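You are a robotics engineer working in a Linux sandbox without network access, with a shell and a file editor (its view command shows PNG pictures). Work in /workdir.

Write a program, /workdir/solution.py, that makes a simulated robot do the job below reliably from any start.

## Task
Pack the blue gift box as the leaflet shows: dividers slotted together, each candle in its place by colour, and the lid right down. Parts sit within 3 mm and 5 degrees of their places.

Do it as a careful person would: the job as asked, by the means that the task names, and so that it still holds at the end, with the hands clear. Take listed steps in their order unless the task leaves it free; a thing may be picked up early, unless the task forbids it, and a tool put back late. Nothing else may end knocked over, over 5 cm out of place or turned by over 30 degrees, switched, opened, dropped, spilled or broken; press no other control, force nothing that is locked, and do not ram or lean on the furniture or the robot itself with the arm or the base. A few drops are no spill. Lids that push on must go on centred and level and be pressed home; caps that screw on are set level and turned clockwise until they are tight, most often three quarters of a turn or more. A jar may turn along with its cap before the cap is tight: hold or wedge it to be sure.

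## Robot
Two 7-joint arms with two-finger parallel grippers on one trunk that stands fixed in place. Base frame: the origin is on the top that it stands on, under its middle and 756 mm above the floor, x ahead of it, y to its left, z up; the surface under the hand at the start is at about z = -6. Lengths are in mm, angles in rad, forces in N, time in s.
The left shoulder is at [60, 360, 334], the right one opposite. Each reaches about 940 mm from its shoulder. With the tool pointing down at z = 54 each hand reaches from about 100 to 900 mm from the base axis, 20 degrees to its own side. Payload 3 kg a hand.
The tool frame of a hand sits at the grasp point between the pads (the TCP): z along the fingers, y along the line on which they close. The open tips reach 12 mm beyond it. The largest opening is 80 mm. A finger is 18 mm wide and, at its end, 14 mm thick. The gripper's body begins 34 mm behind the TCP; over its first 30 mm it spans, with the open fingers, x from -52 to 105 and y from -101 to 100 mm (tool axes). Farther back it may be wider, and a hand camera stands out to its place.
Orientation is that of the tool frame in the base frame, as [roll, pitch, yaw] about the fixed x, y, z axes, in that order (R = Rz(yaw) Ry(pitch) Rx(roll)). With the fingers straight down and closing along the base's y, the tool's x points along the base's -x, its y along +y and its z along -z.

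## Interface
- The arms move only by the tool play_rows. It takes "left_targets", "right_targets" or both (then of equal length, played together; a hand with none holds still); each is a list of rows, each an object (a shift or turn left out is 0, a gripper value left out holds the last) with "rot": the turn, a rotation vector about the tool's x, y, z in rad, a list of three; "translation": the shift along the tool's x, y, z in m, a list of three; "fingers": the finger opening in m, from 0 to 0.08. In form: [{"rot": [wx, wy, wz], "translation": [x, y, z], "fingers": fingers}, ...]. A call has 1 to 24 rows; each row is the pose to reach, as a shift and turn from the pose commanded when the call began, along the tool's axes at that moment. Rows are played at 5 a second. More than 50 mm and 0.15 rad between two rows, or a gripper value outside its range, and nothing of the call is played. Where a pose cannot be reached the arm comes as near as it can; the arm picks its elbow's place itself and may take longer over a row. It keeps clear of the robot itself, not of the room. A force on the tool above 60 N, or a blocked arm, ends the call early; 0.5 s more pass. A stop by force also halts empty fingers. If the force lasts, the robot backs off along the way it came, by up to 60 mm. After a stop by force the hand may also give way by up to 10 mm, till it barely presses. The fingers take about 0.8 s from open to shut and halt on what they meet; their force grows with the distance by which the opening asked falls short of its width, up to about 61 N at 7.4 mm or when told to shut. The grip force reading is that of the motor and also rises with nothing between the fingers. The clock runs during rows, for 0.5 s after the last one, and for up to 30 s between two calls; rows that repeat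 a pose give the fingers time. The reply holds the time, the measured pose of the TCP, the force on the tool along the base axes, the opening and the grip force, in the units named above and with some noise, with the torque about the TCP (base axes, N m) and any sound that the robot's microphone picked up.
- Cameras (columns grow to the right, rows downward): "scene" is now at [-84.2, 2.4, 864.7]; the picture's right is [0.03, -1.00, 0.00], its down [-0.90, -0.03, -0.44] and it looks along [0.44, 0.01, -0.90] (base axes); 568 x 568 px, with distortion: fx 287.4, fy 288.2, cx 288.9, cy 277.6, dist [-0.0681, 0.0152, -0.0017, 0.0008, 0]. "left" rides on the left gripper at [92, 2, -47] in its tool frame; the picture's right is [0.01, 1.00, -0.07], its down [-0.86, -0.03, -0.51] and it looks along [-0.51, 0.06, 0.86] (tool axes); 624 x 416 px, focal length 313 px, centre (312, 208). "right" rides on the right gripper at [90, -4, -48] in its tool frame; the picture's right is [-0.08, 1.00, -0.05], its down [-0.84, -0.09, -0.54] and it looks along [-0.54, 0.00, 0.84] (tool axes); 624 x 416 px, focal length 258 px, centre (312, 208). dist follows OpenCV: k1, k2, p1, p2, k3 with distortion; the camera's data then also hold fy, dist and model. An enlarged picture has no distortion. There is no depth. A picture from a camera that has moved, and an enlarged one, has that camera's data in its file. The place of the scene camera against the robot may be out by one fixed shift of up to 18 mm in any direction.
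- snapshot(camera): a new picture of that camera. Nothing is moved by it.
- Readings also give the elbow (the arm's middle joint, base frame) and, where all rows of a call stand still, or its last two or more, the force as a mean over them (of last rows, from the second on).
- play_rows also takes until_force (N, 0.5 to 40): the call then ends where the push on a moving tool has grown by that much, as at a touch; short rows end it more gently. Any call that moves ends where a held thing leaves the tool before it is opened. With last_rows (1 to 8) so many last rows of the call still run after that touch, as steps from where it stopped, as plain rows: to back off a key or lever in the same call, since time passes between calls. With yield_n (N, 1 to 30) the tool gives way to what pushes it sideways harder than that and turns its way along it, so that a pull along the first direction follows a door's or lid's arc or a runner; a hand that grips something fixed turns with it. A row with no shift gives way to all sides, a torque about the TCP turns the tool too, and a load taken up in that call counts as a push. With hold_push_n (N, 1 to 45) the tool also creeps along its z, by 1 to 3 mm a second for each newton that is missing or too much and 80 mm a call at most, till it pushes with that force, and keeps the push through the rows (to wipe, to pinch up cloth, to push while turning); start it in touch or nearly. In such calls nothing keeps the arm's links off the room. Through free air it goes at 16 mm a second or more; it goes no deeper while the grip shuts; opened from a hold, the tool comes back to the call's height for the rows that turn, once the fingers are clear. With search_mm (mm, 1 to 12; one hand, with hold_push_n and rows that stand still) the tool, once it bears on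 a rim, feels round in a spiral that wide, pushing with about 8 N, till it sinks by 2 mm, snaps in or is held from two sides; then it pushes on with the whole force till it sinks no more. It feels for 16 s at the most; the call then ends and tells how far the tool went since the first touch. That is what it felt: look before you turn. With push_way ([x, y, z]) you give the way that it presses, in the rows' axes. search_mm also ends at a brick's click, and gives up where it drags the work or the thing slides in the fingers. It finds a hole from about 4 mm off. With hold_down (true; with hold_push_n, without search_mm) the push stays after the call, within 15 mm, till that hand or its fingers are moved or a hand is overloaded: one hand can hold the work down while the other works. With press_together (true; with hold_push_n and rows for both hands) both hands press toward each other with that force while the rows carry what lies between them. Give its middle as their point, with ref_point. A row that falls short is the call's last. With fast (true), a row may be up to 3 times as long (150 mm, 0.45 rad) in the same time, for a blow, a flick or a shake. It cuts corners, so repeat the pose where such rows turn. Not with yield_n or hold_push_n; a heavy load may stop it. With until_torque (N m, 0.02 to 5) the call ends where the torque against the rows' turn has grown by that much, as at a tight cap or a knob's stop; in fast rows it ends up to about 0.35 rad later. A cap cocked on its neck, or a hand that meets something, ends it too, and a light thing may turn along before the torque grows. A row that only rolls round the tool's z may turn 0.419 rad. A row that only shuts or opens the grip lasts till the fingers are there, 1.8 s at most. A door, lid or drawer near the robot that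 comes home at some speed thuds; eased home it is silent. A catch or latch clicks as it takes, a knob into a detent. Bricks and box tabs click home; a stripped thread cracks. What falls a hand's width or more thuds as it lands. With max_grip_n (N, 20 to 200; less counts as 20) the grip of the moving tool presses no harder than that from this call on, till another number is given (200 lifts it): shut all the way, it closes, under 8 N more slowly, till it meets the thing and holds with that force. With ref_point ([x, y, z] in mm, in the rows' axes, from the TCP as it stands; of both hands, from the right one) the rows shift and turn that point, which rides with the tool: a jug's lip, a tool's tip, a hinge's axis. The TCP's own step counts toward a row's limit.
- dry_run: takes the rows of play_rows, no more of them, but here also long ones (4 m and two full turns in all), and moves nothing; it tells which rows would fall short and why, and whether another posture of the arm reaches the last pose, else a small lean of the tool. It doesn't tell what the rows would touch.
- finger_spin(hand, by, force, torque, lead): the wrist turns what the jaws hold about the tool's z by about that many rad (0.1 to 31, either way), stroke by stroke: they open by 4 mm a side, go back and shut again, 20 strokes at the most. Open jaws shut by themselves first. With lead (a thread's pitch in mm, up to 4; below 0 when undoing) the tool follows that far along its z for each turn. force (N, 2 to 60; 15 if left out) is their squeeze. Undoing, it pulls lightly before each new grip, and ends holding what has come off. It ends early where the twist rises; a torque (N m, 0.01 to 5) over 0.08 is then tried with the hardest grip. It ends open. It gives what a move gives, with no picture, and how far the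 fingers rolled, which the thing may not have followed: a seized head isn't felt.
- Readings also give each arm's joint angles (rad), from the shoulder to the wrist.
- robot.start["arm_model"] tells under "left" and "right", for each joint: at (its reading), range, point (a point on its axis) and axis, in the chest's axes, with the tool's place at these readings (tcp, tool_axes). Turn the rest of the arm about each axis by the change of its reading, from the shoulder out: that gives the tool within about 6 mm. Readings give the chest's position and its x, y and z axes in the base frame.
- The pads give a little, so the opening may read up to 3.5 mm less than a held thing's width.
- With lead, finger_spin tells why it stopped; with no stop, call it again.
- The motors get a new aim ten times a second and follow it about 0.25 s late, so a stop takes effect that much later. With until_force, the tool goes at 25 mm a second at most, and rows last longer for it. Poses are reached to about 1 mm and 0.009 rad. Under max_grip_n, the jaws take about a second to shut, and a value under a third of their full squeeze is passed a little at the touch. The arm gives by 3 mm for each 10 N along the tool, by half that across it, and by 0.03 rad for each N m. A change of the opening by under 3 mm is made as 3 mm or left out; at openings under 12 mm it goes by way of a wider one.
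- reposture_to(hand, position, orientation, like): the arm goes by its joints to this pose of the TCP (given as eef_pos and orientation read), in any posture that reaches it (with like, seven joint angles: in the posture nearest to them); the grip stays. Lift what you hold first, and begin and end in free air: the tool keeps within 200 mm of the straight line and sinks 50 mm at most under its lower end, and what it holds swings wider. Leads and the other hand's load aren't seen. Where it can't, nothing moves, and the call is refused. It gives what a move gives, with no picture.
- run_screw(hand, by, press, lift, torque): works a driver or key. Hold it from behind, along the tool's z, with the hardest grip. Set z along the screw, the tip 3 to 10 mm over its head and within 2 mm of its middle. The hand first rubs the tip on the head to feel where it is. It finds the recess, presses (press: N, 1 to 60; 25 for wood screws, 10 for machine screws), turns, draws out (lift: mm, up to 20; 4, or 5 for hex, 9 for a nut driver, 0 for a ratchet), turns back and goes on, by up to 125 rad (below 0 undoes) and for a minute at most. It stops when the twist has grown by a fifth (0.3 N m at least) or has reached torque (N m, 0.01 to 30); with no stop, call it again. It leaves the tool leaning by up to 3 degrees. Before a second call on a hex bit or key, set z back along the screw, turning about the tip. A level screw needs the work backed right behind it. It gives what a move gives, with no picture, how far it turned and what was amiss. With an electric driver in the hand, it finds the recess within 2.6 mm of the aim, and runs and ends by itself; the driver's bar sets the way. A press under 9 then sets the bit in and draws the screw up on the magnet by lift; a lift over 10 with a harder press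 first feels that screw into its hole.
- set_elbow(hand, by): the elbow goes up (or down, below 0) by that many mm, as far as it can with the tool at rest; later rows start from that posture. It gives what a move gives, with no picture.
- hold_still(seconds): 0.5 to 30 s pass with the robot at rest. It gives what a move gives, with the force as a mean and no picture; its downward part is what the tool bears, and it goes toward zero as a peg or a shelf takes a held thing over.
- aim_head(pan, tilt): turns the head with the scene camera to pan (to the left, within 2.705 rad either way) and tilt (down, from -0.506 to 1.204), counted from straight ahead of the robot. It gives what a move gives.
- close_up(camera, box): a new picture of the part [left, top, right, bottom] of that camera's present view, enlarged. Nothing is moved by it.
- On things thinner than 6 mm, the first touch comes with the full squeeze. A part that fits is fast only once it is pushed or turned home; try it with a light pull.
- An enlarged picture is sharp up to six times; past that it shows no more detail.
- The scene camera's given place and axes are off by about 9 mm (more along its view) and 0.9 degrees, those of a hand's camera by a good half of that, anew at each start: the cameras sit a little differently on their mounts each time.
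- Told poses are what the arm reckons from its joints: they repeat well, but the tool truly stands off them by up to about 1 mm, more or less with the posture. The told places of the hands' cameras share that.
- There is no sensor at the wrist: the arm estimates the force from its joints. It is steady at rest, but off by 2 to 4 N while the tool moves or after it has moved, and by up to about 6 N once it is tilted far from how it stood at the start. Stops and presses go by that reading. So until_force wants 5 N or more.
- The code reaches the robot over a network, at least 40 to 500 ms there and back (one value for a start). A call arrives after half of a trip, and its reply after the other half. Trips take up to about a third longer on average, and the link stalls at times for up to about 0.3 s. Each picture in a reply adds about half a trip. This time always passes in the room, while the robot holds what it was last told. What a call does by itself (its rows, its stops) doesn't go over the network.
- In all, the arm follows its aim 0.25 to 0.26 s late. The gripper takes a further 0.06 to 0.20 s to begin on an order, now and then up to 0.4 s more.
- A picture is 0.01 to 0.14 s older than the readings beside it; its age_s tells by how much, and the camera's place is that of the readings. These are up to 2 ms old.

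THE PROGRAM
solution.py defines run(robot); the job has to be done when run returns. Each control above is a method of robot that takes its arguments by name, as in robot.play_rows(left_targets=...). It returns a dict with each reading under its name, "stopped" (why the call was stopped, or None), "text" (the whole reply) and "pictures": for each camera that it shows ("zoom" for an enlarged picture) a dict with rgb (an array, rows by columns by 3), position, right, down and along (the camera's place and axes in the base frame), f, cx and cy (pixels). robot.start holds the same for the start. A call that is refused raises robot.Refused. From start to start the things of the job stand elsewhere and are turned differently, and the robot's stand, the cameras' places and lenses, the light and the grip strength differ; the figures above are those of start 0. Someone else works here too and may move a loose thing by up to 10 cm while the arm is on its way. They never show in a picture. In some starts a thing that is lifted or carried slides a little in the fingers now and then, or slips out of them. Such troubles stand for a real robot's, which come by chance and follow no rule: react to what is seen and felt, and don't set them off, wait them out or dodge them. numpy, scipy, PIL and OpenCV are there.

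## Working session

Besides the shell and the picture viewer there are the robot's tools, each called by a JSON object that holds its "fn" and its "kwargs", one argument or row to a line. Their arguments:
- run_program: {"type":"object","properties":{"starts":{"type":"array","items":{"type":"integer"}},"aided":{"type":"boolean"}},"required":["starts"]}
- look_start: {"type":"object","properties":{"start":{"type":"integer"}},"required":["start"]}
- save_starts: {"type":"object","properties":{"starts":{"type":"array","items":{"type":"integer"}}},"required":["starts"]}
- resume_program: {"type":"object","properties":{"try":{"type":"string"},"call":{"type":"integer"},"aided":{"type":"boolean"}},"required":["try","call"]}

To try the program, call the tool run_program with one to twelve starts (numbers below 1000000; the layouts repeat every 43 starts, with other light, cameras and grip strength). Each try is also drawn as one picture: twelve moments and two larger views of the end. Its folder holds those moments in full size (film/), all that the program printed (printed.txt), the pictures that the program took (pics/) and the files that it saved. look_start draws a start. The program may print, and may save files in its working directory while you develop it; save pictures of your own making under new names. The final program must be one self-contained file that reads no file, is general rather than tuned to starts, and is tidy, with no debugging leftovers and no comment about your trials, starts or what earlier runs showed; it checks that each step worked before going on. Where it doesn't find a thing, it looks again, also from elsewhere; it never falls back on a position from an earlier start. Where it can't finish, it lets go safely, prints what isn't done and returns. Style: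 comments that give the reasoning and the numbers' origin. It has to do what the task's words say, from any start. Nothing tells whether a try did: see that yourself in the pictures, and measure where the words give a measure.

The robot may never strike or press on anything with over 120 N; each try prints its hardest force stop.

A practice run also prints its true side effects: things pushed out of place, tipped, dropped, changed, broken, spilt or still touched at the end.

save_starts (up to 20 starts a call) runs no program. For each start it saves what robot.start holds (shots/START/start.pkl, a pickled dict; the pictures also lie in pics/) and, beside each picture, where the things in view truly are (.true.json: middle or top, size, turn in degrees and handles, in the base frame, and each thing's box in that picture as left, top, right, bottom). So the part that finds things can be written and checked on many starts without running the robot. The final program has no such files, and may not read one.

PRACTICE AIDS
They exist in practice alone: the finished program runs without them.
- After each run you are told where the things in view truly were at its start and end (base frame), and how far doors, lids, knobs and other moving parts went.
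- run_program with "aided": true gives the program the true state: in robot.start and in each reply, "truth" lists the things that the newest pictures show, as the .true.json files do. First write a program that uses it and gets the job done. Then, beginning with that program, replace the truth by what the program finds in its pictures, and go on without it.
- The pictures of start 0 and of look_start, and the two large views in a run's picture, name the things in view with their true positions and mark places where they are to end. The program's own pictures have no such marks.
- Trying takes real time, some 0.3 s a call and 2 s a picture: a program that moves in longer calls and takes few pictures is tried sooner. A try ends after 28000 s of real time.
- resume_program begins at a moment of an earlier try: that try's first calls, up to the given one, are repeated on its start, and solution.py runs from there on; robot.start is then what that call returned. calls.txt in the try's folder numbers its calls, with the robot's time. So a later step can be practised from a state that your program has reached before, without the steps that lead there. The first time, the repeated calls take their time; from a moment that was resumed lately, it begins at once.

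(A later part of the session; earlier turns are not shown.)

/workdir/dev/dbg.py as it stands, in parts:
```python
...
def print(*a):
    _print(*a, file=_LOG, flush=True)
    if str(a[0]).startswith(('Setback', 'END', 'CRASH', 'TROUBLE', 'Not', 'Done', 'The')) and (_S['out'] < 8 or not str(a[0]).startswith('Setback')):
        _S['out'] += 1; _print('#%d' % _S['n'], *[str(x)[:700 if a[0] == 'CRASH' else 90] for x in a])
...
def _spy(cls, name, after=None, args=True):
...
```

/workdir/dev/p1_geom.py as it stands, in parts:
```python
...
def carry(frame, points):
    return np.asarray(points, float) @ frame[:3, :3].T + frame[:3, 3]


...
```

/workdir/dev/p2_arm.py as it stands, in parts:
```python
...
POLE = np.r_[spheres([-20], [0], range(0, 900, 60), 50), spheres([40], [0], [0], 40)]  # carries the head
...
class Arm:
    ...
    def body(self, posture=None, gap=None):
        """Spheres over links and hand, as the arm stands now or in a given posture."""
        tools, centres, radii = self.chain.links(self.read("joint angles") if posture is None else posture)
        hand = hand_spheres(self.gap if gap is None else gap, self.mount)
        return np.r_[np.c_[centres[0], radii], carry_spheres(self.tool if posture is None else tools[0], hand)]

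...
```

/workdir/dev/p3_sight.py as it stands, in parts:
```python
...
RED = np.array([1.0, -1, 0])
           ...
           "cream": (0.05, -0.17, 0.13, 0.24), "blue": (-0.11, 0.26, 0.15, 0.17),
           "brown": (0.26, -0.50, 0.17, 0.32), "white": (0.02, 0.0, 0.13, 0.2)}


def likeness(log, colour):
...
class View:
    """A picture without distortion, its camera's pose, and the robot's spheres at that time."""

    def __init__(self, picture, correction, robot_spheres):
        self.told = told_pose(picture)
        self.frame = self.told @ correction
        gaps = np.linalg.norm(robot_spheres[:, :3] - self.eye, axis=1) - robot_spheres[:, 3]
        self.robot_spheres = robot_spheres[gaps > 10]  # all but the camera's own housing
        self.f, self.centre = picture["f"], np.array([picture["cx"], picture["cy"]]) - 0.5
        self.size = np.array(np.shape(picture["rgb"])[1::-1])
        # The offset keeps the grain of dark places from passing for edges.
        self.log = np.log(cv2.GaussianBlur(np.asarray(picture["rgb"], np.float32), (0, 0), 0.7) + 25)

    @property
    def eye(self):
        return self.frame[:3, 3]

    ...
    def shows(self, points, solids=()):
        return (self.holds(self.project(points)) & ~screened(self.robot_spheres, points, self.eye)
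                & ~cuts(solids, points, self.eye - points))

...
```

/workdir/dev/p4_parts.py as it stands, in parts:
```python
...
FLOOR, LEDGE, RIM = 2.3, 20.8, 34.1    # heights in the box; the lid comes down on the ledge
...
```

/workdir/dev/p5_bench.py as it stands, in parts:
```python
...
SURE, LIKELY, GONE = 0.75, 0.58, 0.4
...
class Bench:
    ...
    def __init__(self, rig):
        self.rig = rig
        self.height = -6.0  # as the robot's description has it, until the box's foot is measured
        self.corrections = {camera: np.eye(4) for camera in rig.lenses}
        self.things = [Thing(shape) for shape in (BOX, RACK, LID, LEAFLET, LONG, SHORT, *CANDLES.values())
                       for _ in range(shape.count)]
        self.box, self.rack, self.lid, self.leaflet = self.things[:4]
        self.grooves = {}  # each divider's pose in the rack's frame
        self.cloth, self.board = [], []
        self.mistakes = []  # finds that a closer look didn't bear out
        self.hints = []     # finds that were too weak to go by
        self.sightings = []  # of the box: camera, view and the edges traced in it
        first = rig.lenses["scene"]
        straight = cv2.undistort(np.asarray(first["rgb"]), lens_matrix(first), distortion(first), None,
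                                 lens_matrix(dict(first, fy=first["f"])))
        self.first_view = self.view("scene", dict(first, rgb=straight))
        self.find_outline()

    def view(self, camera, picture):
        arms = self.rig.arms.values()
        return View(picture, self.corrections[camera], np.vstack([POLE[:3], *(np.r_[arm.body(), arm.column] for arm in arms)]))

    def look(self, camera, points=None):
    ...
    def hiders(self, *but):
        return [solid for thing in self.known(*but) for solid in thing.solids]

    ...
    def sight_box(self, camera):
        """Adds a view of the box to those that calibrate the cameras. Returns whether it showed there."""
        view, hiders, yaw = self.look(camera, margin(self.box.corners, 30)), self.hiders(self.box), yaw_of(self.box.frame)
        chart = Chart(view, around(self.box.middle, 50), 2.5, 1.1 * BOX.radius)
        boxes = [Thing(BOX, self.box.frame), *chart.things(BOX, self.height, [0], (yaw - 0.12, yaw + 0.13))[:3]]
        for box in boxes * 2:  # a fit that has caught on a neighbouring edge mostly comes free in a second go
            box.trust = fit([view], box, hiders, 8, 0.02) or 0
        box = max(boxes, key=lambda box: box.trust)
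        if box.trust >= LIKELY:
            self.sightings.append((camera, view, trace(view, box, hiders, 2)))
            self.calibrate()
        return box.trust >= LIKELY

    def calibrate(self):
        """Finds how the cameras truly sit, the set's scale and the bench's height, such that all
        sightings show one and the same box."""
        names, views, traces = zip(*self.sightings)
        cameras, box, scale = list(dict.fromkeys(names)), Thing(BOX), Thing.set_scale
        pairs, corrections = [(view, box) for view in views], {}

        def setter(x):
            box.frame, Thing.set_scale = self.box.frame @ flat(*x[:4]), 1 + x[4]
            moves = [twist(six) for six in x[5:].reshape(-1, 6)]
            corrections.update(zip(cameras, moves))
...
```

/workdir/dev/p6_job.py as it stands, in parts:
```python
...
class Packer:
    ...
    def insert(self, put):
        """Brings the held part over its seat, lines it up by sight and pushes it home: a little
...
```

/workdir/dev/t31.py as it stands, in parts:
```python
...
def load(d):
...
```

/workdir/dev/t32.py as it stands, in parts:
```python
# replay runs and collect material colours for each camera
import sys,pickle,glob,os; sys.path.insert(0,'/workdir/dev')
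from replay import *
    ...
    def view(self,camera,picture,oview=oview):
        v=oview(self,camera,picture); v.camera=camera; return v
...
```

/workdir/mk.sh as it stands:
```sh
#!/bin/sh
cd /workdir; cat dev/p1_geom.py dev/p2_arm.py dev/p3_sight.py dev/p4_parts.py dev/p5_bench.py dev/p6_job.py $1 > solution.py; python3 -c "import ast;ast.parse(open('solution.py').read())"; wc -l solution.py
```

```bash
cd /workdir; sed -n 380,760p dev/p6_job.py
```

```text
                seen += bench.sight_box(arm.name)
        if seen and bench.sight_box("scene"):
            bench.find_outline()
        if seen < 5:
            bench.box.trust = bench.leaflet.trust = 0.0
            bench.sightings = []  # the box may have been moved
            raise Trouble(f"the {arm.name} camera didn't see enough of the box")

    def read_leaflet(self):
        """Reads the candles' places with the head's camera, or failing that with a hand's."""
        bench = self.bench
        middle, yaw = carry(bench.leaflet.frame @ SHEET, [0, 148, 0]), yaw_of(bench.leaflet.frame) + np.pi / 2
        colours = bench.read_leaflet("scene")
        for distance in (340, 420):
            camera = not colours and self.send_camera(middle, lambda arm: [
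                arm.looking(middle, yaw + more, distance, tilt) for more in (0, -0.5, 0.5, -1, 1) for tilt in (-0.3, 0)])
            if camera:
                colours = bench.read_leaflet(camera)
        if not colours:
            raise Trouble("the leaflet couldn't be read")
        return colours

    def prepare(self):
        """Calibrates the cameras, finds the things and lists the leaflet's steps."""
        bench = self.bench
        for arm in self.arms:
            if arm not in self.calibrated:
                if not (bench.box.trust and bench.leaflet.trust):
                    self.search(lambda: bench.box.trust)
                if not bench.box.trust:
                    raise Trouble("the box wasn't found")
                self.calibrate(arm)
                self.calibrated.append(arm)
                self.park(arm)
        for thing in bench.known(bench.box):
            thing.trust = 0.0  # they were placed by cameras that weren't yet calibrated
        self.search(lambda: all(thing.trust for thing in bench.things if thing.shape not in DIVIDERS))
        for thing in (bench.rack, bench.lid, bench.leaflet):
            if not thing.trust:
                raise Trouble(f"the {thing.shape.name} wasn't found")
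        colours = self.read_leaflet()
        if bench.rack.frame[0, 1] > 0:  # its board reaches away from the robot
            bench.rack.frame = bench.rack.frame @ turn(Z * np.pi)
        bench.find_board()
        for arm in self.arms:
            view = bench.look("scene", list(itertools.product(*bench.half(arm.side).T, [bench.height])))
            for thing in bench.known(bench.box, bench.leaflet):
                if not thing.holder and arm.side * thing.middle[1] > 0:
                    bench.refit(view, thing, 4)
        bench.fill_rack(self.look_round(bench.rack, 30))
        self.missing = {thing for thing in bench.things if not thing.trust and thing.shape not in DIVIDERS}
        cells = itertools.product((0.5, -0.5), (-1, 0, 1))
        self.steps = [Step(2, LONG, 0, 0, FLOOR), *(Step(3, SHORT, x, 0, FLOOR, np.pi / 2) for x in (-0.5, 0.5)),
                      *(Step(4, CANDLES[colour], x, y, FLOOR) for colour, (y, x) in zip(colours, cells)),
                      Step(5, LID, 0, 0, LEDGE)]

    # Taking

    def sight(self, arm, part, whole):
        """Measures a part with the camera of the hand that is coming for it; in a whole picture,
        its neighbours too. Returns how far it is from where it was thought to be."""
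        bench, before = self.bench, part.corners
        thing = part.holder or part
        view = bench.look(arm.name, None if whole else margin(thing.corners, 12))
        if not (thing.edge_on(view.eye) or bench.refit(view, thing, 10 if whole else 4)):
            bench.lose(thing)
            return np.inf
        if whole:
            for other in bench.known(thing, bench.leaflet):
                if not other.holder and np.linalg.norm(other.middle - part.middle) < 160:
                    bench.refit(view, other, 8)
            bench.review(view, around(part.middle, 150))
        return np.linalg.norm(part.corners - before, axis=1).max()

    def take(self, part, reach):
        """Picks a part up and lifts it to carrying height."""
        arm, bench = reach.arm, self.bench
        grip = inv(part.frame) @ reach.frame @ reach.grip.tool
        arm.fingers(reach.opening)
        with arm.trying(part.frame @ grip):
            self.go(arm, backed(part.frame @ grip, HOVER), reach.posture)
        # The first look corrects the scene camera's guess, the second shows whether it has been moved since.
        for whole, allowed, nearer in ((True, 20, 40), (False, 6, 25)):
            with arm.trying(part.frame @ grip):
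                if self.sight(arm, part, whole) > allowed:
                    raise Trouble(f"the {part.shape.name} isn't where it was")
            tool = part.frame @ grip
            with arm.trying(tool):
                if arm.hand_room(tool, bench.solids(part), reach.opening) < -1:
                    raise Trouble(f"there is no room for that grip on the {part.shape.name}")
                if not arm.reaches(tool):
                    raise Trouble(f"the {arm.name} arm can't reach the {part.shape.name} that way")
                arm.creep(backed(tool, nearer))
        with arm.trying(tool):
            arm.creep(tool)
            if part.shape in DIVIDERS and reach.grip.width > 2:  # its edges are caught only right at the ground
                arm.line(backed(tool, -8), 1, until_force=6)
            arm.fingers(0, max_grip_n=reach.grip.force)
            arm.take_hold(part, reach.grip.width)
        arm.lift(bench.height + CARRY)

    def hand_over(self, give, take):
        """The other hand takes the part over in the air. The first lets go only when that holds."""
        bench, giver, taker, part = self.bench, give.arm, take.arm, give.arm.part
        grip = inv(give.frame) @ take.frame @ take.grip.tool
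        self.go(giver, give.frame @ giver.grip, give.posture)
        taker.fingers(take.opening)
        taker.travel(backed(give.frame @ grip, HOVER), take.posture, bench.solids())
        cameras = [taker.name, giver.name] + ["scene"] * (part.shape in DIVIDERS)  # the hands see a divider edge-on
        try:
            for nearer in (40, 25):
                self.measure_held(giver, cameras, part)
                taker.creep(backed(part.frame @ grip, nearer))
            taker.creep(part.frame @ grip)
            taker.fingers(0, max_grip_n=take.grip.force)
            if not taker.grips(take.grip.width):
                raise Trouble(f"the {taker.name} hand missed the {part.shape.name}")
        except Trouble:
            taker.fingers(take.opening)
            taker.line(backed(give.frame @ grip, HOVER), 10)
            raise
        giver.let_go(give.opening, backed)
        taker.take_hold(part, take.grip.width)

    # Putting down

    def post_watch(self, part, put, keep_off=NO_SPHERES):
        """Sends the idle hand to where its camera sees the part go in, from low down and across
        the working hand's own line of sight. Under the lid only the box's sides show, so there
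        it looks at a corner. Returns whether it got there."""
        bench, watcher = self.bench, put.arm.other
        frame = raised(put.frame, 45)
        worker = carry_spheres(frame @ put.grip.tool, hand_spheres(put.opening, put.arm.mount))
        spots, hiders = carry(Thing(part.shape, frame).scaled, part.shape.rows[::3, :3]), bench.hiders(part)

        def worth(tool):
            eye = (tool @ watcher.mount)[:3, 3]
            axes = frame[:3, :2] if part.shape is LID else (frame @ put.grip.tool)[:3, 1:2]
            across = abs(unit(eye - frame[:3, 3]) @ axes).min()
            hidden = screened(worker, spots, eye) | cuts(hiders, spots, eye - spots)
            return min(0.7, across) * (1 - hidden.mean()) - np.linalg.norm((tool - watcher.tool)[:3, 3]) / 3000

        stands = (330, -0.5), (380, -0.35), (430, -0.5), (270, -0.4), (340, -0.15)  # distance and tilt
        tools = [watcher.looking(bench.box.middle + 30 * Z, -watcher.side * yaw, *stand)
                 for stand in stands for yaw in np.arange(-0.2, 3.4, 0.25)]
        return self.go_to_any(watcher, sorted(tools, key=worth, reverse=True), np.r_[keep_off, put.arm.body(put.posture)])

    def look_at(self, cameras, *things):
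        return [self.bench.look(camera, margin(np.vstack([thing.corners for thing in things]), 12)) for camera in cameras]

    def measure_held(self, arm, cameras, *in_view):
        """Measures how the part sits in the fingers: it can slide and swivel between their faces,
        a heavy candle even until it hangs. If it has moved by much, the plan for it is void."""
        arm.check_hold()
        part, pinch, before = arm.part, arm.tool, arm.part.corners
        if isinstance(part.shape, Candle):  # the pads touch it abreast of its axis
            pinch[:3, 3] = carry(part.frame, Z * np.clip(arm.grip[2, 3], 5, WAX - 5))
        notch = 10 / np.linalg.norm(before - pinch[:3, 3], axis=1).max()  # edges are sought 5 mm either way
        slips = [(side, swivel, drop) for side, swivel in ((0, 0), (0, notch), (0, -notch), (6, 0), (-6, 0)) for drop in (0, 5, -4)]
        slips += [(0, way * swivel, 0) for swivel in np.arange(2 * notch, 1.9, notch) for way in (1, -1)]
        guesses = [raised(pinch, -drop) @ shift(side, 0, 0) @ turn(Y * swivel) @ inv(pinch) @ part.frame for side, swivel, drop in slips]
        if self.bench.measure(self.look_at(cameras, *in_view), part, guesses, pinch, [3, 0.7, 3, 0.01, 0.1, 0.01]) < GONE:
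            raise Trouble(f"it doesn't show how the {part.shape.name} sits in the fingers")
        arm.grip = inv(part.frame) @ arm.tool
        if np.linalg.norm(part.corners - before, axis=1).max() > 15:
            raise Trouble(f"the {part.shape.name} has shifted in the fingers")

    def lower(self, arm, frame, force, firmer=0):
        """Lowers the held part toward a frame, and returns how many mm it stays short. A stop by
        force makes the hand give way, so the last 4 mm are a plain push, against the arm's own
        spring of 0.3 mm for each newton."""
        arm.check_hold()
        home = raised(arm.aim, (frame - arm.part.frame)[2, 3])
        if not arm.line(raised(home, 4), 2, until_force=8 + firmer):
            arm.line(raised(home, -0.3 * (force + firmer)), 1.5)
        arm.check_hold()
        return (arm.part.frame - frame)[2, 3]

    def insert(self, put):
        """Brings the held part over its seat, lines it up by sight and pushes it home: a little
        more firmly at each new try."""
        arm, part, box = put.arm, put.arm.part, self.bench.box
        seat = inv(box.frame) @ put.frame
        step = min(self.due(), key=lambda step: np.linalg.norm((step.seat - seat)[:3, 3]))
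        self.go(arm, raised(put.frame @ arm.grip, CARRY - seat[2, 3]), put.posture)
        arm.check_hold()
        cameras = arm.name, arm.other.name if self.post_watch(part, put) else "scene"
        depth = RIM * part.scale - seat[2, 3]
        for height in (45, 24) if part.shape is LID else (30, 5):  # a lower lid would shade the box's rim
            arm.creep(raised(box.frame @ seat @ arm.grip, depth + height))
            self.measure_held(arm, cameras, part, box)
        # The lid has half a millimetre of play on the lip; the other parts have funnels or 3 mm.
        arm.settle(raised(box.frame @ seat @ arm.grip, depth + 4), 0.25 if part.shape is LID else 0.5)
        force = 25 if part.shape is LID else 7 if part.shape in DIVIDERS else 2
        self.insertions[part] += 1
        if self.lower(arm, box.frame @ seat, force, 4 * min(3, self.insertions[part] - 1)) > 3:
            raise Trouble(f"the {part.shape.name} caught on an edge")
        arm.let_go(put.opening)
        step.part, part.holder = part, box
        step.checked = self.miss(step, self.look_at(cameras, part, box)) < 0.7
        if [step.shape for step in self.due()] == [LID]:
            step.checked = False  # all candles get a close look before the lid hides them

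    def miss(self, step, views):
        """How far a step's part is seen to be off its seat, as a share of the task's 3 mm and
        5 degrees; upward only 2 mm count as right down. Infinite if it doesn't show there."""
        part, box = step.part, self.bench.box
        if self.bench.measure(views, part, [box.frame @ step.seat, part.frame], shift(*part.middle), [2, 2, 2, 0.03, 0.03, 0.05]) < GONE:
            return np.inf
        seat = box.frame @ step.seat
        off = part.middle - Thing(part.shape, seat).middle
        turned = min(Rotation.from_matrix((inv(seat) @ part.frame @ likenesses(part.shape))[:, :3, :3]).magnitude())
        if isinstance(part.shape, Candle):
            turned = np.hypot(*part.frame[:2, 2])
        return max(np.hypot(*off[:2]) / 3, off[2] / 2, np.degrees(turned) / 5)

    def inspect(self, picture):
        """Looks closely at the parts of one of the leaflet's pictures. One that is near the limit
        is packed anew; after that, the measurement's own error of some 0.5 mm is allowed for."""
        views = self.look_round(self.bench.box, 30)
        for step in self.steps:
            if step.picture == picture and step.part:
                part, miss = step.part, self.miss(step, views)
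                step.checked = miss < 0.7 + 0.15 * min(3, self.insertions[part])
                if not step.checked:
                    print(f"Setback: the {part.shape.name} doesn't sit right.")
                    step.part, part.holder, part.trust = None, None, LIKELY * np.isfinite(miss)

    def set_down(self, arm):
        """Sets the held part down in a clearing, and lets go where it is felt to touch."""
        part = arm.part
        put = Planner(self.bench, part, []).rest(arm)
        with arm.trying(put.frame @ arm.grip):
            self.go(arm, raised(put.frame @ arm.grip, HOVER), put.posture)
            if not arm.reaches(put.frame @ arm.grip):
                raise Trouble(f"the {arm.name} arm can't reach the bench there")
            self.lower(arm, put.frame, 2)
        arm.let_go(put.opening)
        part.frame = put.frame

    # The whole

    def due(self):
        """The open steps of the leaflet's earliest picture that has any."""
        steps = [step for step in self.steps if not step.part]
        return [step for step in steps if step.picture == steps[0].picture]

    def seats(self, part):
        return [self.bench.box.frame @ step.seat for step in self.due() if step.shape is part.shape]

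    def leave_if_seated(self, part):
        """A part that has slipped right into its seat is only inspected. The lid has to be pressed."""
        box = self.bench.box
        for step in self.due():
            if step.shape is part.shape is not LID and np.linalg.norm((part.frame - box.frame @ step.seat)[:3, 3]) < 8:
                step.part, part.holder = part, box

    def choose(self):
        """The part to pack next. One that lies on the box is in the others' way; other lying parts
        come late, when their neighbours are gone, and a stubborn one waits. The middle cells are
        filled first, while the fingers have room there."""
        def rank(part):
            outer = min(abs(step.seat[0, 3]) for step in self.due() if step.shape is part.shape)
            return (self.fetches[part] // 3, not part.trust, not part.is_over(self.bench.box), not part.upright,
                    outer, part.middle[1] < 0, -part.middle[0])

        return min((thing for thing in self.bench.things if thing.holder is not self.bench.box and self.seats(thing)), key=rank)

    def fetch(self):
        """Takes a part that is due, and returns the arm that holds it."""
        part = self.choose()
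        self.fetches[part] += 1
        if not (part.holder or part).trust:
            self.find(part.holder or part)
        if not part.holder and (self.fetches[part] > 1 or not part.upright) and not self.examine(part):
            raise Trouble(f"the {part.shape.name} isn't where it was")
        take, put = Planner(self.bench, part, self.seats(part)).fetch()
        if not take:
            raise Trouble(f"no grip on the {part.shape.name} is within reach")
        if put:
            self.post_watch(part, put, take.arm.body(take.posture))
        self.take(part, take)
        return take.arm

    def deliver(self, arm):
        """Packs the held part. If its grip doesn't allow that, or has failed twice, it goes to the
        other hand, or failing that is set down for a new grip."""
        planner = Planner(self.bench, arm.part, self.seats(arm.part))
        arm.tries += 1
        if put := arm.tries <= 2 and planner.put(arm, Grip(0, arm.grip, arm.width), planner.seats, 0, 12):
            with arm.trying(put.frame @ arm.grip):
                self.insert(put)
        elif reaches := arm.tries <= 4 and planner.exchange(arm):
            with arm.other.trying(reaches[1].frame @ reaches[1].grip.tool):
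                self.hand_over(*reaches)
            self.deliver(arm.other)
        else:
            self.set_down(arm)

    def advance(self):
        """Does the next thing. Whatever is lost is sought first, or the arms might run into it."""
        if not self.steps:
            return self.prepare()
        for thing in self.bench.things:
            if thing.trust:
                self.missing.discard(thing)
            elif thing is self.bench.box or thing not in self.missing:
                self.find(thing)
                self.leave_if_seated(thing)
        for arm in self.arms:
            if arm.part:
                return self.deliver(arm)
        for step in self.steps:
            if step.part and not step.checked:
                return self.inspect(step.picture)
        return self.deliver(self.fetch())

    def recover(self):
        """After a setback: notes what has left the fingers, and brings the hands into free air."""
        for arm in self.arms:
            with contextlib.suppress(Trouble):
                if arm.part:
                    arm.lift(self.bench.height + CARRY)
            with contextlib.suppress(Trouble):
                if not arm.part and arm.tool[2, 3] < self.bench.height + CARRY:
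                    arm.fingers(min(80, arm.gap + 12))
                    arm.line(backed(arm.aim, HOVER), 10)

    def finish(self):
        """Puts down what a hand still holds, takes the hands away and reports."""
        for arm in self.arms * 3:
            if arm.part:
                with contextlib.suppress(Trouble):
                    self.set_down(arm)
                self.recover()
        for arm in self.arms:
            if arm.part:  # with no clearing in reach, it is lowered onto whatever is under it
                with contextlib.suppress(Trouble):
                    arm.line(raised(arm.aim, self.bench.height - arm.part.foot), 10, until_force=8)
                    arm.let_go(arm.width + 16)
        with contextlib.suppress(Trouble):
            self.park_both()
        undone = [step.shape.name for step in self.steps if not step.checked]
        if undone or not self.steps:
            print(f"Not done: {', '.join(undone) or 'nothing is packed'}.")
        else:
            print("Done: the box is packed and shut.")

    def work(self):
        for arm in self.arms:
            with contextlib.suppress(Trouble):
                self.withdraw(arm)
        most, rounds = 0, 0
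        while rounds < TRIES and not (self.steps and all(step.checked for step in self.steps)):
            try:
                self.advance()
            except (Trouble, ValueError, cv2.error) as trouble:  # the last two: a picture with nothing to fit to
                print(f"Setback: {trouble}.")
                self.recover()
            done = sum(step.checked for step in self.steps)
            most, rounds = max(most, done), 0 if done > most else rounds + 1
        self.finish()


def run(robot):
    Packer(robot).work()
```

```bash
cd /workdir; cat > dev/t34.py <<'E'
import pickle,glob,numpy as np,collections
BLUE = np.array([-0.5, -0.5, 1]);RED = np.array([1.0, -1, 0])
rows=[]
for f in sorted(glob.glob('/tmp/col_*.pkl')):
    d=collections.defaultdict(list)
    for cam,l,rgb,r,h in pickle.load(open(f,'rb')):
        if h: continue
        d[cam,l].append(rgb.reshape(-1,3))
    for cam in ('scene','left','right'):
        r={}
        for (c,l),v in d.items():
            if c==cam:
                w=np.vstack(v); v=np.log(w+25); r[l]=np.array([np.median(v@RED),np.median(v@BLUE)])
                if l in('floor',): print(f[9:-4],cam,l,np.median(w,0).round(),end='; ')
        rows.append(r)
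    print()
F=np.median([r['floor'] for r in rows],0);B=np.median([r['bench'] for r in rows],0);print(F,B)
for l in sorted({l for r in rows for l in r}):
    s=''
    for wf,wb in ((0,0),(1,0),(0,1),(.5,.5)):
        v=np.array([r[l]-wf*(r['floor']-F)-wb*(r['bench']-B) for r in rows if l in r])
        s+=' | %.2f±%.3f %.2f±%.3f'%(v[:,0].mean(),v[:,0].std(),v[:,1].mean(),v[:,1].std())
    print('%-22s'%l,s)
E
python3 dev/t34.py
```

```text
034_start11 scene floor [218. 221. 186.]; 034_start11 left floor [156. 147. 116.]; 034_start11 right floor [154. 153. 126.]; 
034_start2 scene floor [207. 182. 168.]; 034_start2 left floor [209. 187. 167.]; 034_start2 right floor [167. 151. 136.]; 
034_start20 scene floor [186. 183. 157.]; 034_start20 left floor [166. 159. 130.]; 034_start20 right floor [162. 154. 127.]; 
034_start25 scene floor [212. 214. 193.]; 034_start25 left floor [170. 170. 150.]; 034_start25 right floor [163. 163. 146.]; 
034_start26 scene floor [194. 187. 179.]; 034_start26 left floor [171. 161. 149.]; 034_start26 right floor [167. 161. 155.]; 
034_start29 scene floor [195. 175. 157.]; 034_start29 left floor [177. 155. 132.]; 034_start29 right floor [144. 132. 116.]; 
034_start3 scene floor [184. 192. 164.]; 034_start3 left floor [155. 160. 133.]; 034_start3 right floor [153. 156. 128.]; 
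034_start7 scene floor [181. 171. 166.]; 034_start7 left floor [173. 156. 143.]; 034_start7 right floor [176. 166. 152.]; 
037_start43 scene floor [201. 187. 180.]; 037_start43 left floor [193. 182. 172.]; 037_start43 right floor [175. 168. 157.]; 
037_start44 scene floor [214. 208. 195.]; 037_start44 left floor [150. 141. 132.]; 037_start44 right floor [151. 146. 135.]; 
037_start45 scene floor [202. 190. 168.]; 037_start45 left floor [174. 161. 137.]; 037_start45 right floor [167. 152. 127.]; 
039_start59 scene floor [185. 189. 182.]; 039_start59 left floor [159. 152. 138.]; 039_start59 right floor [123. 144. 146.]; 
[ 0.04082239 -0.11747086] [-0.10869503 -0.04460979]
bench                   | -0.11±0.049 -0.05±0.051 | -0.11±0.016 -0.05±0.029 | -0.11±0.000 -0.04±0.000 | -0.11±0.008 -0.05±0.015
cream candle:cream      | 0.04±0.040 -0.16±0.058 | 0.04±0.013 -0.16±0.042 | 0.04±0.022 -0.15±0.050 | 0.04±0.016 -0.15±0.044
floor                   | 0.04±0.048 -0.11±0.056 | 0.04±0.000 -0.12±0.000 | 0.04±0.016 -0.11±0.029 | 0.04±0.008 -0.11±0.015
leaflet:blue            | -0.07±0.032 0.19±0.044 | -0.06±0.016 0.17±0.021 | -0.07±0.019 0.19±0.028 | -0.06±0.016 0.18±0.021
leaflet:white           | 0.02±0.042 -0.05±0.038 | 0.03±0.010 -0.07±0.011 | 0.03±0.017 -0.05±0.030 | 0.03±0.011 -0.06±0.019
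lid:blue                | -0.12±0.043 0.29±0.059 | -0.11±0.020 0.28±0.038 | -0.11±0.021 0.29±0.035 | -0.11±0.019 0.29±0.033
long divider:brown      | 0.26±0.000 -0.47±0.000 | 0.26±0.000 -0.48±0.000 | 0.26±0.000 -0.46±0.000 | 0.26±0.000 -0.47±0.000
purple candle:purple    | 0.24±0.036 0.21±0.061 | 0.24±0.023 0.21±0.037 | 0.24±0.034 0.22±0.048 | 0.24±0.028 0.22±0.041
rack:brown              | 0.30±0.046 -0.48±0.063 | 0.30±0.032 -0.48±0.057 | 0.29±0.042 -0.47±0.070 | 0.30±0.036 -0.47±0.062
short divider:brown     | 0.22±0.000 -0.39±0.000 | 0.23±0.000 -0.41±0.000 | 0.23±0.000 -0.38±0.000 | 0.23±0.000 -0.40±0.000
yellow candle:yellow    | 0.16±0.052 -0.92±0.097 | 0.17±0.039 -0.92±0.106 | 0.16±0.044 -0.91±0.108 | 0.16±0.041 -0.92±0.106
```

```bash
cd /workdir; mkdir -p dev/old/v8; cp dev/p[1-6]_*.py dev/old/v8/; cat > /tmp/e.py <<'E'
import sys; sys.path.insert(0,'/workdir/dev'); from ed import *
sub('p3_sight','''"brown": (0.26, -0.50, 0.17, 0.32), "white": (0.02, 0.0, 0.13, 0.2)}
''','''"brown": (0.26, -0.50, 0.17, 0.32), "white": (0.02, 0.0, 0.13, 0.2)}
LINER = np.array([0.06, 0.02, -0.08])  # the hue of the box's liner in a picture without a cast
''',
'''    """A picture without distortion, its camera's pose, and the robot's spheres at that time."""

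    def __init__(self, picture, correction, robot_spheres):''',
'''    """A picture without distortion and cast, its camera's pose, and the robot's spheres at that time."""

    def __init__(self, picture, correction, cast, robot_spheres):''',
'''(0, 0), 0.7) + 25)
''','''(0, 0), 0.7) + 25) - np.float32(cast)
''')
sub('p5_bench','''        self.corrections = {camera: np.eye(4) for camera in rig.lenses}
''','''        self.corrections = {camera: np.eye(4) for camera in rig.lenses}
        self.casts = {camera: np.zeros(3) for camera in rig.lenses}
''',
'''        arms = self.rig.arms.values()
        return View(picture, self.corrections[camera], np.vstack([POLE[:3], *(np.r_[arm.body(), arm.column] for arm in arms)]))
''','''        robot = np.vstack([POLE[:3], *(np.r_[arm.body(), arm.column] for arm in self.rig.arms.values())])
        return View(picture, self.corrections[camera], self.casts[camera], robot)
''',
'''            self.calibrate()
        return box.trust >= LIKELY
''','''            self.calibrate()
            self.balance(camera, view)
        return box.trust >= LIKELY

    def balance(self, camera, view):
        """Measures a camera's colour cast on the box's floor, where that isn't overexposed."""
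        spots = carry(self.box.scaled, list(itertools.product(range(-60, 61, 10), range(-40, 41, 10), [FLOOR])))
        colours = view.colours(spots)[view.shows(spots, self.hiders())] + self.casts[camera]
        colours = colours[colours.max(1) < np.log(250 + 25)]
        if len(colours) > 20:
            cast = np.median(colours, axis=0) - LINER
            self.casts[camera] = cast - cast.mean()
''')
E
python3 /tmp/e.py; grep -n "View(" dev/p*.py dev/dbg.py; cat mk.sh; cat dev/dbg.py
```

```text
dev/p5_bench.py:94:        return View(picture, self.corrections[camera], self.casts[camera], robot)
#!/bin/sh
cd /workdir; cat dev/p1_geom.py dev/p2_arm.py dev/p3_sight.py dev/p4_parts.py dev/p5_bench.py dev/p6_job.py $1 > solution.py; python3 -c "import ast;ast.parse(open('solution.py').read())"; wc -l solution.py


# ======================= development wrapper (not part of the final program)
import pickle as _pk, time as _time, traceback as _tb
np.set_printoptions(precision=2, suppress=True, linewidth=200)
_S = dict(n=0, t=0, truth=[], out=0)
_LOG = open('log.txt', 'w'); _print = print
def print(*a):
    _print(*a, file=_LOG, flush=True)
    if str(a[0]).startswith(('Setback', 'END', 'CRASH', 'TROUBLE', 'Not', 'Done', 'The')) and (_S['out'] < 8 or not str(a[0]).startswith('Setback')):
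        _S['out'] += 1; _print('#%d' % _S['n'], *[str(x)[:700 if a[0] == 'CRASH' else 90] for x in a])
def _true(part):
    name = {'box': 'gift box', 'lid': 'gift box lid', 'rack': 'divider board'}.get(part.shape.name, part.shape.name.replace('candle', 'votive'))
    mid = carry(part.scaled, [0, 0, {'lid': 31.9, 'box': 17.05}.get(part.shape.name, 28 if 'candle' in part.shape.name else 15.45)])
    T = [t for t in _S['truth'] if t['name'] == name and 'centre' in t]
    if not T: return ''
    t = min(T, key=lambda t: np.linalg.norm(mid - t['centre']))
    return ' ERR%s tilt %s' % ((mid - t['centre']).round(1), t.get('tilt'))
class _Rec:
    def __init__(s, robot): s.r, s.start, s.Refused, s.log = robot, robot.start, robot.Refused, []
    def __getattr__(s, name):
        def f(**kw):
            _S['n'] += 1
            try: rep = getattr(s.r, name)(**kw)
            except s.Refused as e:
                s.log.append((name, kw, str(e))); print('#%d REFUSED' % _S['n'], name, e, {k: np.round(v, 2).tolist() for k, v in kw.items() if k in ('position', 'like')}); raise
            s.log.append((name, kw, dict(rep, pictures={c: {k: v for k, v in p.items() if k != 'rgb'} for c, p in rep.get('pictures', {}).items()})))
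            _S['t'] = rep.get('time', _S['t'])
            if rep.get('truth'): _S['AIDED'] = 1; _S['truth'] = list(rep['truth'].values()) if isinstance(rep['truth'], dict) else rep['truth']
            extra = [l for l in rep['text'].split('\n') if 'heard' in l]
            if 'zoom' in rep.get('pictures', {}): _S['rgb'] = np.asarray(rep['pictures']['zoom']['rgb'])
            if (rep.get('stopped') and 'as much as was asked' not in rep['stopped']) or extra: print('#%d' % _S['n'], name, 'STOP', str(rep.get('stopped'))[:110], extra)
            return rep
        return f
def _fmt(a):
    if isinstance(a, Thing): return '%s@%s' % (a.shape.name, a.middle.round())
    if isinstance(a, (Arm, Shape)): return a.name
    if isinstance(a, Reach): return 'R(%s %.1f o%.0f)' % (a.arm.name, a.cost, a.opening)
    if isinstance(a, np.ndarray): return str((untwist(a) * [1, 1, 1, 57.3, 57.3, 57.3]).round(1)) if a.shape == (4, 4) else str(a.round(1)) if a.size < 8 else '.'
    if isinstance(a, (tuple, list)): return '(' + ','.join(map(_fmt, a)) + ')'
    if isinstance(a, float): return '%.2f' % a
    return str(a) if isinstance(a, (str, int, bool, type(None), np.bool_)) else '.'
def _spy(cls, name, after=None, args=True):
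    old = getattr(cls, name, None)
    if old is None: return
    def new(self, *a, **k):
        pre = ' '.join(map(_fmt, a)) if args else ''
        try:
            try: r = old(self, *a, **k)
            finally: _flush(getattr(self, 'bench', self))
        except Trouble as e:
            if not getattr(e, 'shown', 0): print('#%d t%.0f %s %s !! %s' % (_S['n'], _S['t'], name, pre, e)); e.shown = 1
            raise
        print('#%d t%.0f %s %s ->' % (_S['n'], _S['t'], name, pre), after(self, r, *a) if after else _fmt(r))
        return r
    setattr(cls, name, new)
_V = []
_look = Bench.look
def _look2(self, camera, points=None):
    v = _look(self, camera, points); v.n = _S['n']; v.rgb = _S['rgb']; v.camera = camera; _V.append(v); _W.append(v); del _V[:-6]; return v
_W = []
def _flush(bench):
    while _W:
        v = _W.pop(); im = np.ascontiguousarray(v.rgb[..., ::-1])
        cv2.imwrite('r%03d.jpg' % v.n, im, [1, 92])
        for t in bench.known():
            rows = facing_edges(t, v.eye)[1]
            for p in v.project(rows[v.shows(rows[:, :3], bench.hiders(t)), :3]):
                cv2.circle(im, tuple(int(x) for x in np.round(p * 8)), 5, (0, 0, 255), -1, cv2.LINE_AA, 3)
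        cv2.imwrite('o%03d.jpg' % v.n, im, [1, 92])
Bench.look = _look2
def _meas(self, r, arm, cameras, *a):
    b = self.bench; part = arm.part
    return '%s box %s grip %s sup %s gap %.1f %s' % (part.shape.name, _fmt(b.box.frame), _fmt(inv(arm.tool) @ part.frame @ turn(Z * (yaw_of(arm.tool @ DOWN) - yaw_of(part.frame))) @ DOWN), _fmt([support([v], t, b.hiders(t)) for t in (b.box, part) for v in _V[-2:]]), arm.gap, cameras[1] + _true(part))
_spy(Packer, 'measure_held', _meas, False)
def _deg(t): return np.degrees(np.arccos(-(t.frame @ t.grip.tool)[2, 2] * .99999))
def _rch(t): return '%s d%.1f c%.1f(%.0f deg) w%.0f' % (t.arm.name, t.grip.drawback, t.cost, _deg(t), t.grip.width) if t else 'NONE'
def _plan(self, r, *a): return '%s %s' % (_fmt(self.part), ' / '.join(map(_rch, r or [None])))
_spy(Planner, 'fetch', _plan, False); _spy(Planner, 'exchange', _plan, False)
_spy(Packer, 'search', lambda s, r, *a: '; '.join('%s %.2f%s' % (_fmt(t), t.trust, '' if t.frame[2, 2] > .9 else ' LYING') for t in s.bench.things), False)
_spy(Packer, 'calibrate', lambda s, r, arm: '%s scene %s scale %.4f box %s' % (_fmt(s.bench.corrections[arm.name]), _fmt(s.bench.corrections['scene']), Thing.set_scale, _fmt(s.bench.box.frame)))
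_spy(Packer, 'sight', lambda s, r, arm, part, *a: _fmt(r) + _true(part))
_spy(Packer, 'miss', lambda s, r, step, views: '%.2f' % r + _true(step.part) + ' sup ' + _fmt([support([v], step.part, s.bench.hiders(step.part)) for v in views]), False)
_locate = Bench.locate
def _locate2(self, views, part):
    if 'AIDED' in _S: _pk.dump(dict(views=[{k: x for k, x in v.__dict__.items() if k != 'log'} for v in views], part=self.things.index(part), things=[(t.frame, t.trust, bool(t.holder)) for t in self.things], scale=Thing.set_scale, height=self.height, board=self.board, truth=_S['truth']), open('loc%03d.pkl' % _S['n'], 'wb'))
    _locate(self, views, part)
Bench.locate = _locate2
_spy(Bench, 'locate', lambda s, r, views, part: '%d views %s %.2f z-axis %s' % (len(views), _fmt(part), part.trust, part.frame[:3, 2]) + _true(part), False)
for _n in ('set_down', 'hand_over', 'find', 'overview'): _spy(Packer, _n)
_spy(Packer, 'lower', lambda s, r, arm, *a: '%.1f F%s' % (r, arm.read('ft_force')), False)
_spy(Bench, 'find_board', lambda s, r: len(s.board))
_spy(Bench, 'clearings')
_spy(Bench, 'read_leaflet')
_run = run
def run(robot):
    rec = _Rec(robot); t0 = _time.process_time()
    try: _run(rec)
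    except Trouble as e: print('TROUBLE', e)
    except Exception: print('CRASH', _tb.format_exc()[-700:])
    finally:
        if type(robot).__name__ != 'Fake': _pk.dump((dict(robot.start), rec.log), open('rec.pkl', 'wb'))
        import resource; print('END calls %d sim %.0f s cpu %.0f s mem %d' % (_S['n'], _S['t'], _time.process_time() - t0, resource.getrusage(0).ru_maxrss // 1024))
_spy(Packer, 'check_groove', lambda s, r, part: '%.2f' % part.trust + _true(part))
_fr = Bench.fill_rack
def _fr2(self, views):
    global fit
    old, got = fit, []
    def spy(*a): r = old(*a); got.append(r or 0); return r
    fit = spy; _fr(self, views); fit = old
    t = np.array(got[:9]).reshape(3, 3)
    print('rack', len(views), t.sum(1), np.array(got[9:]), [(d.middle[0].round().item(), bool(d.upright)) for d in self.things if d.shape in DIVIDERS])
Bench.fill_rack = _fr2
```

```bash
cd /workdir; cat >> dev/dbg.py <<'E'
_spy(Bench, 'balance', lambda s, r, camera, v: '%s %.2f %.2f' % (camera, s.casts[camera] @ RED, s.casts[camera] @ BLUE), False)
E
./mk.sh dev/dbg.py
```

```text
2397 solution.py
```

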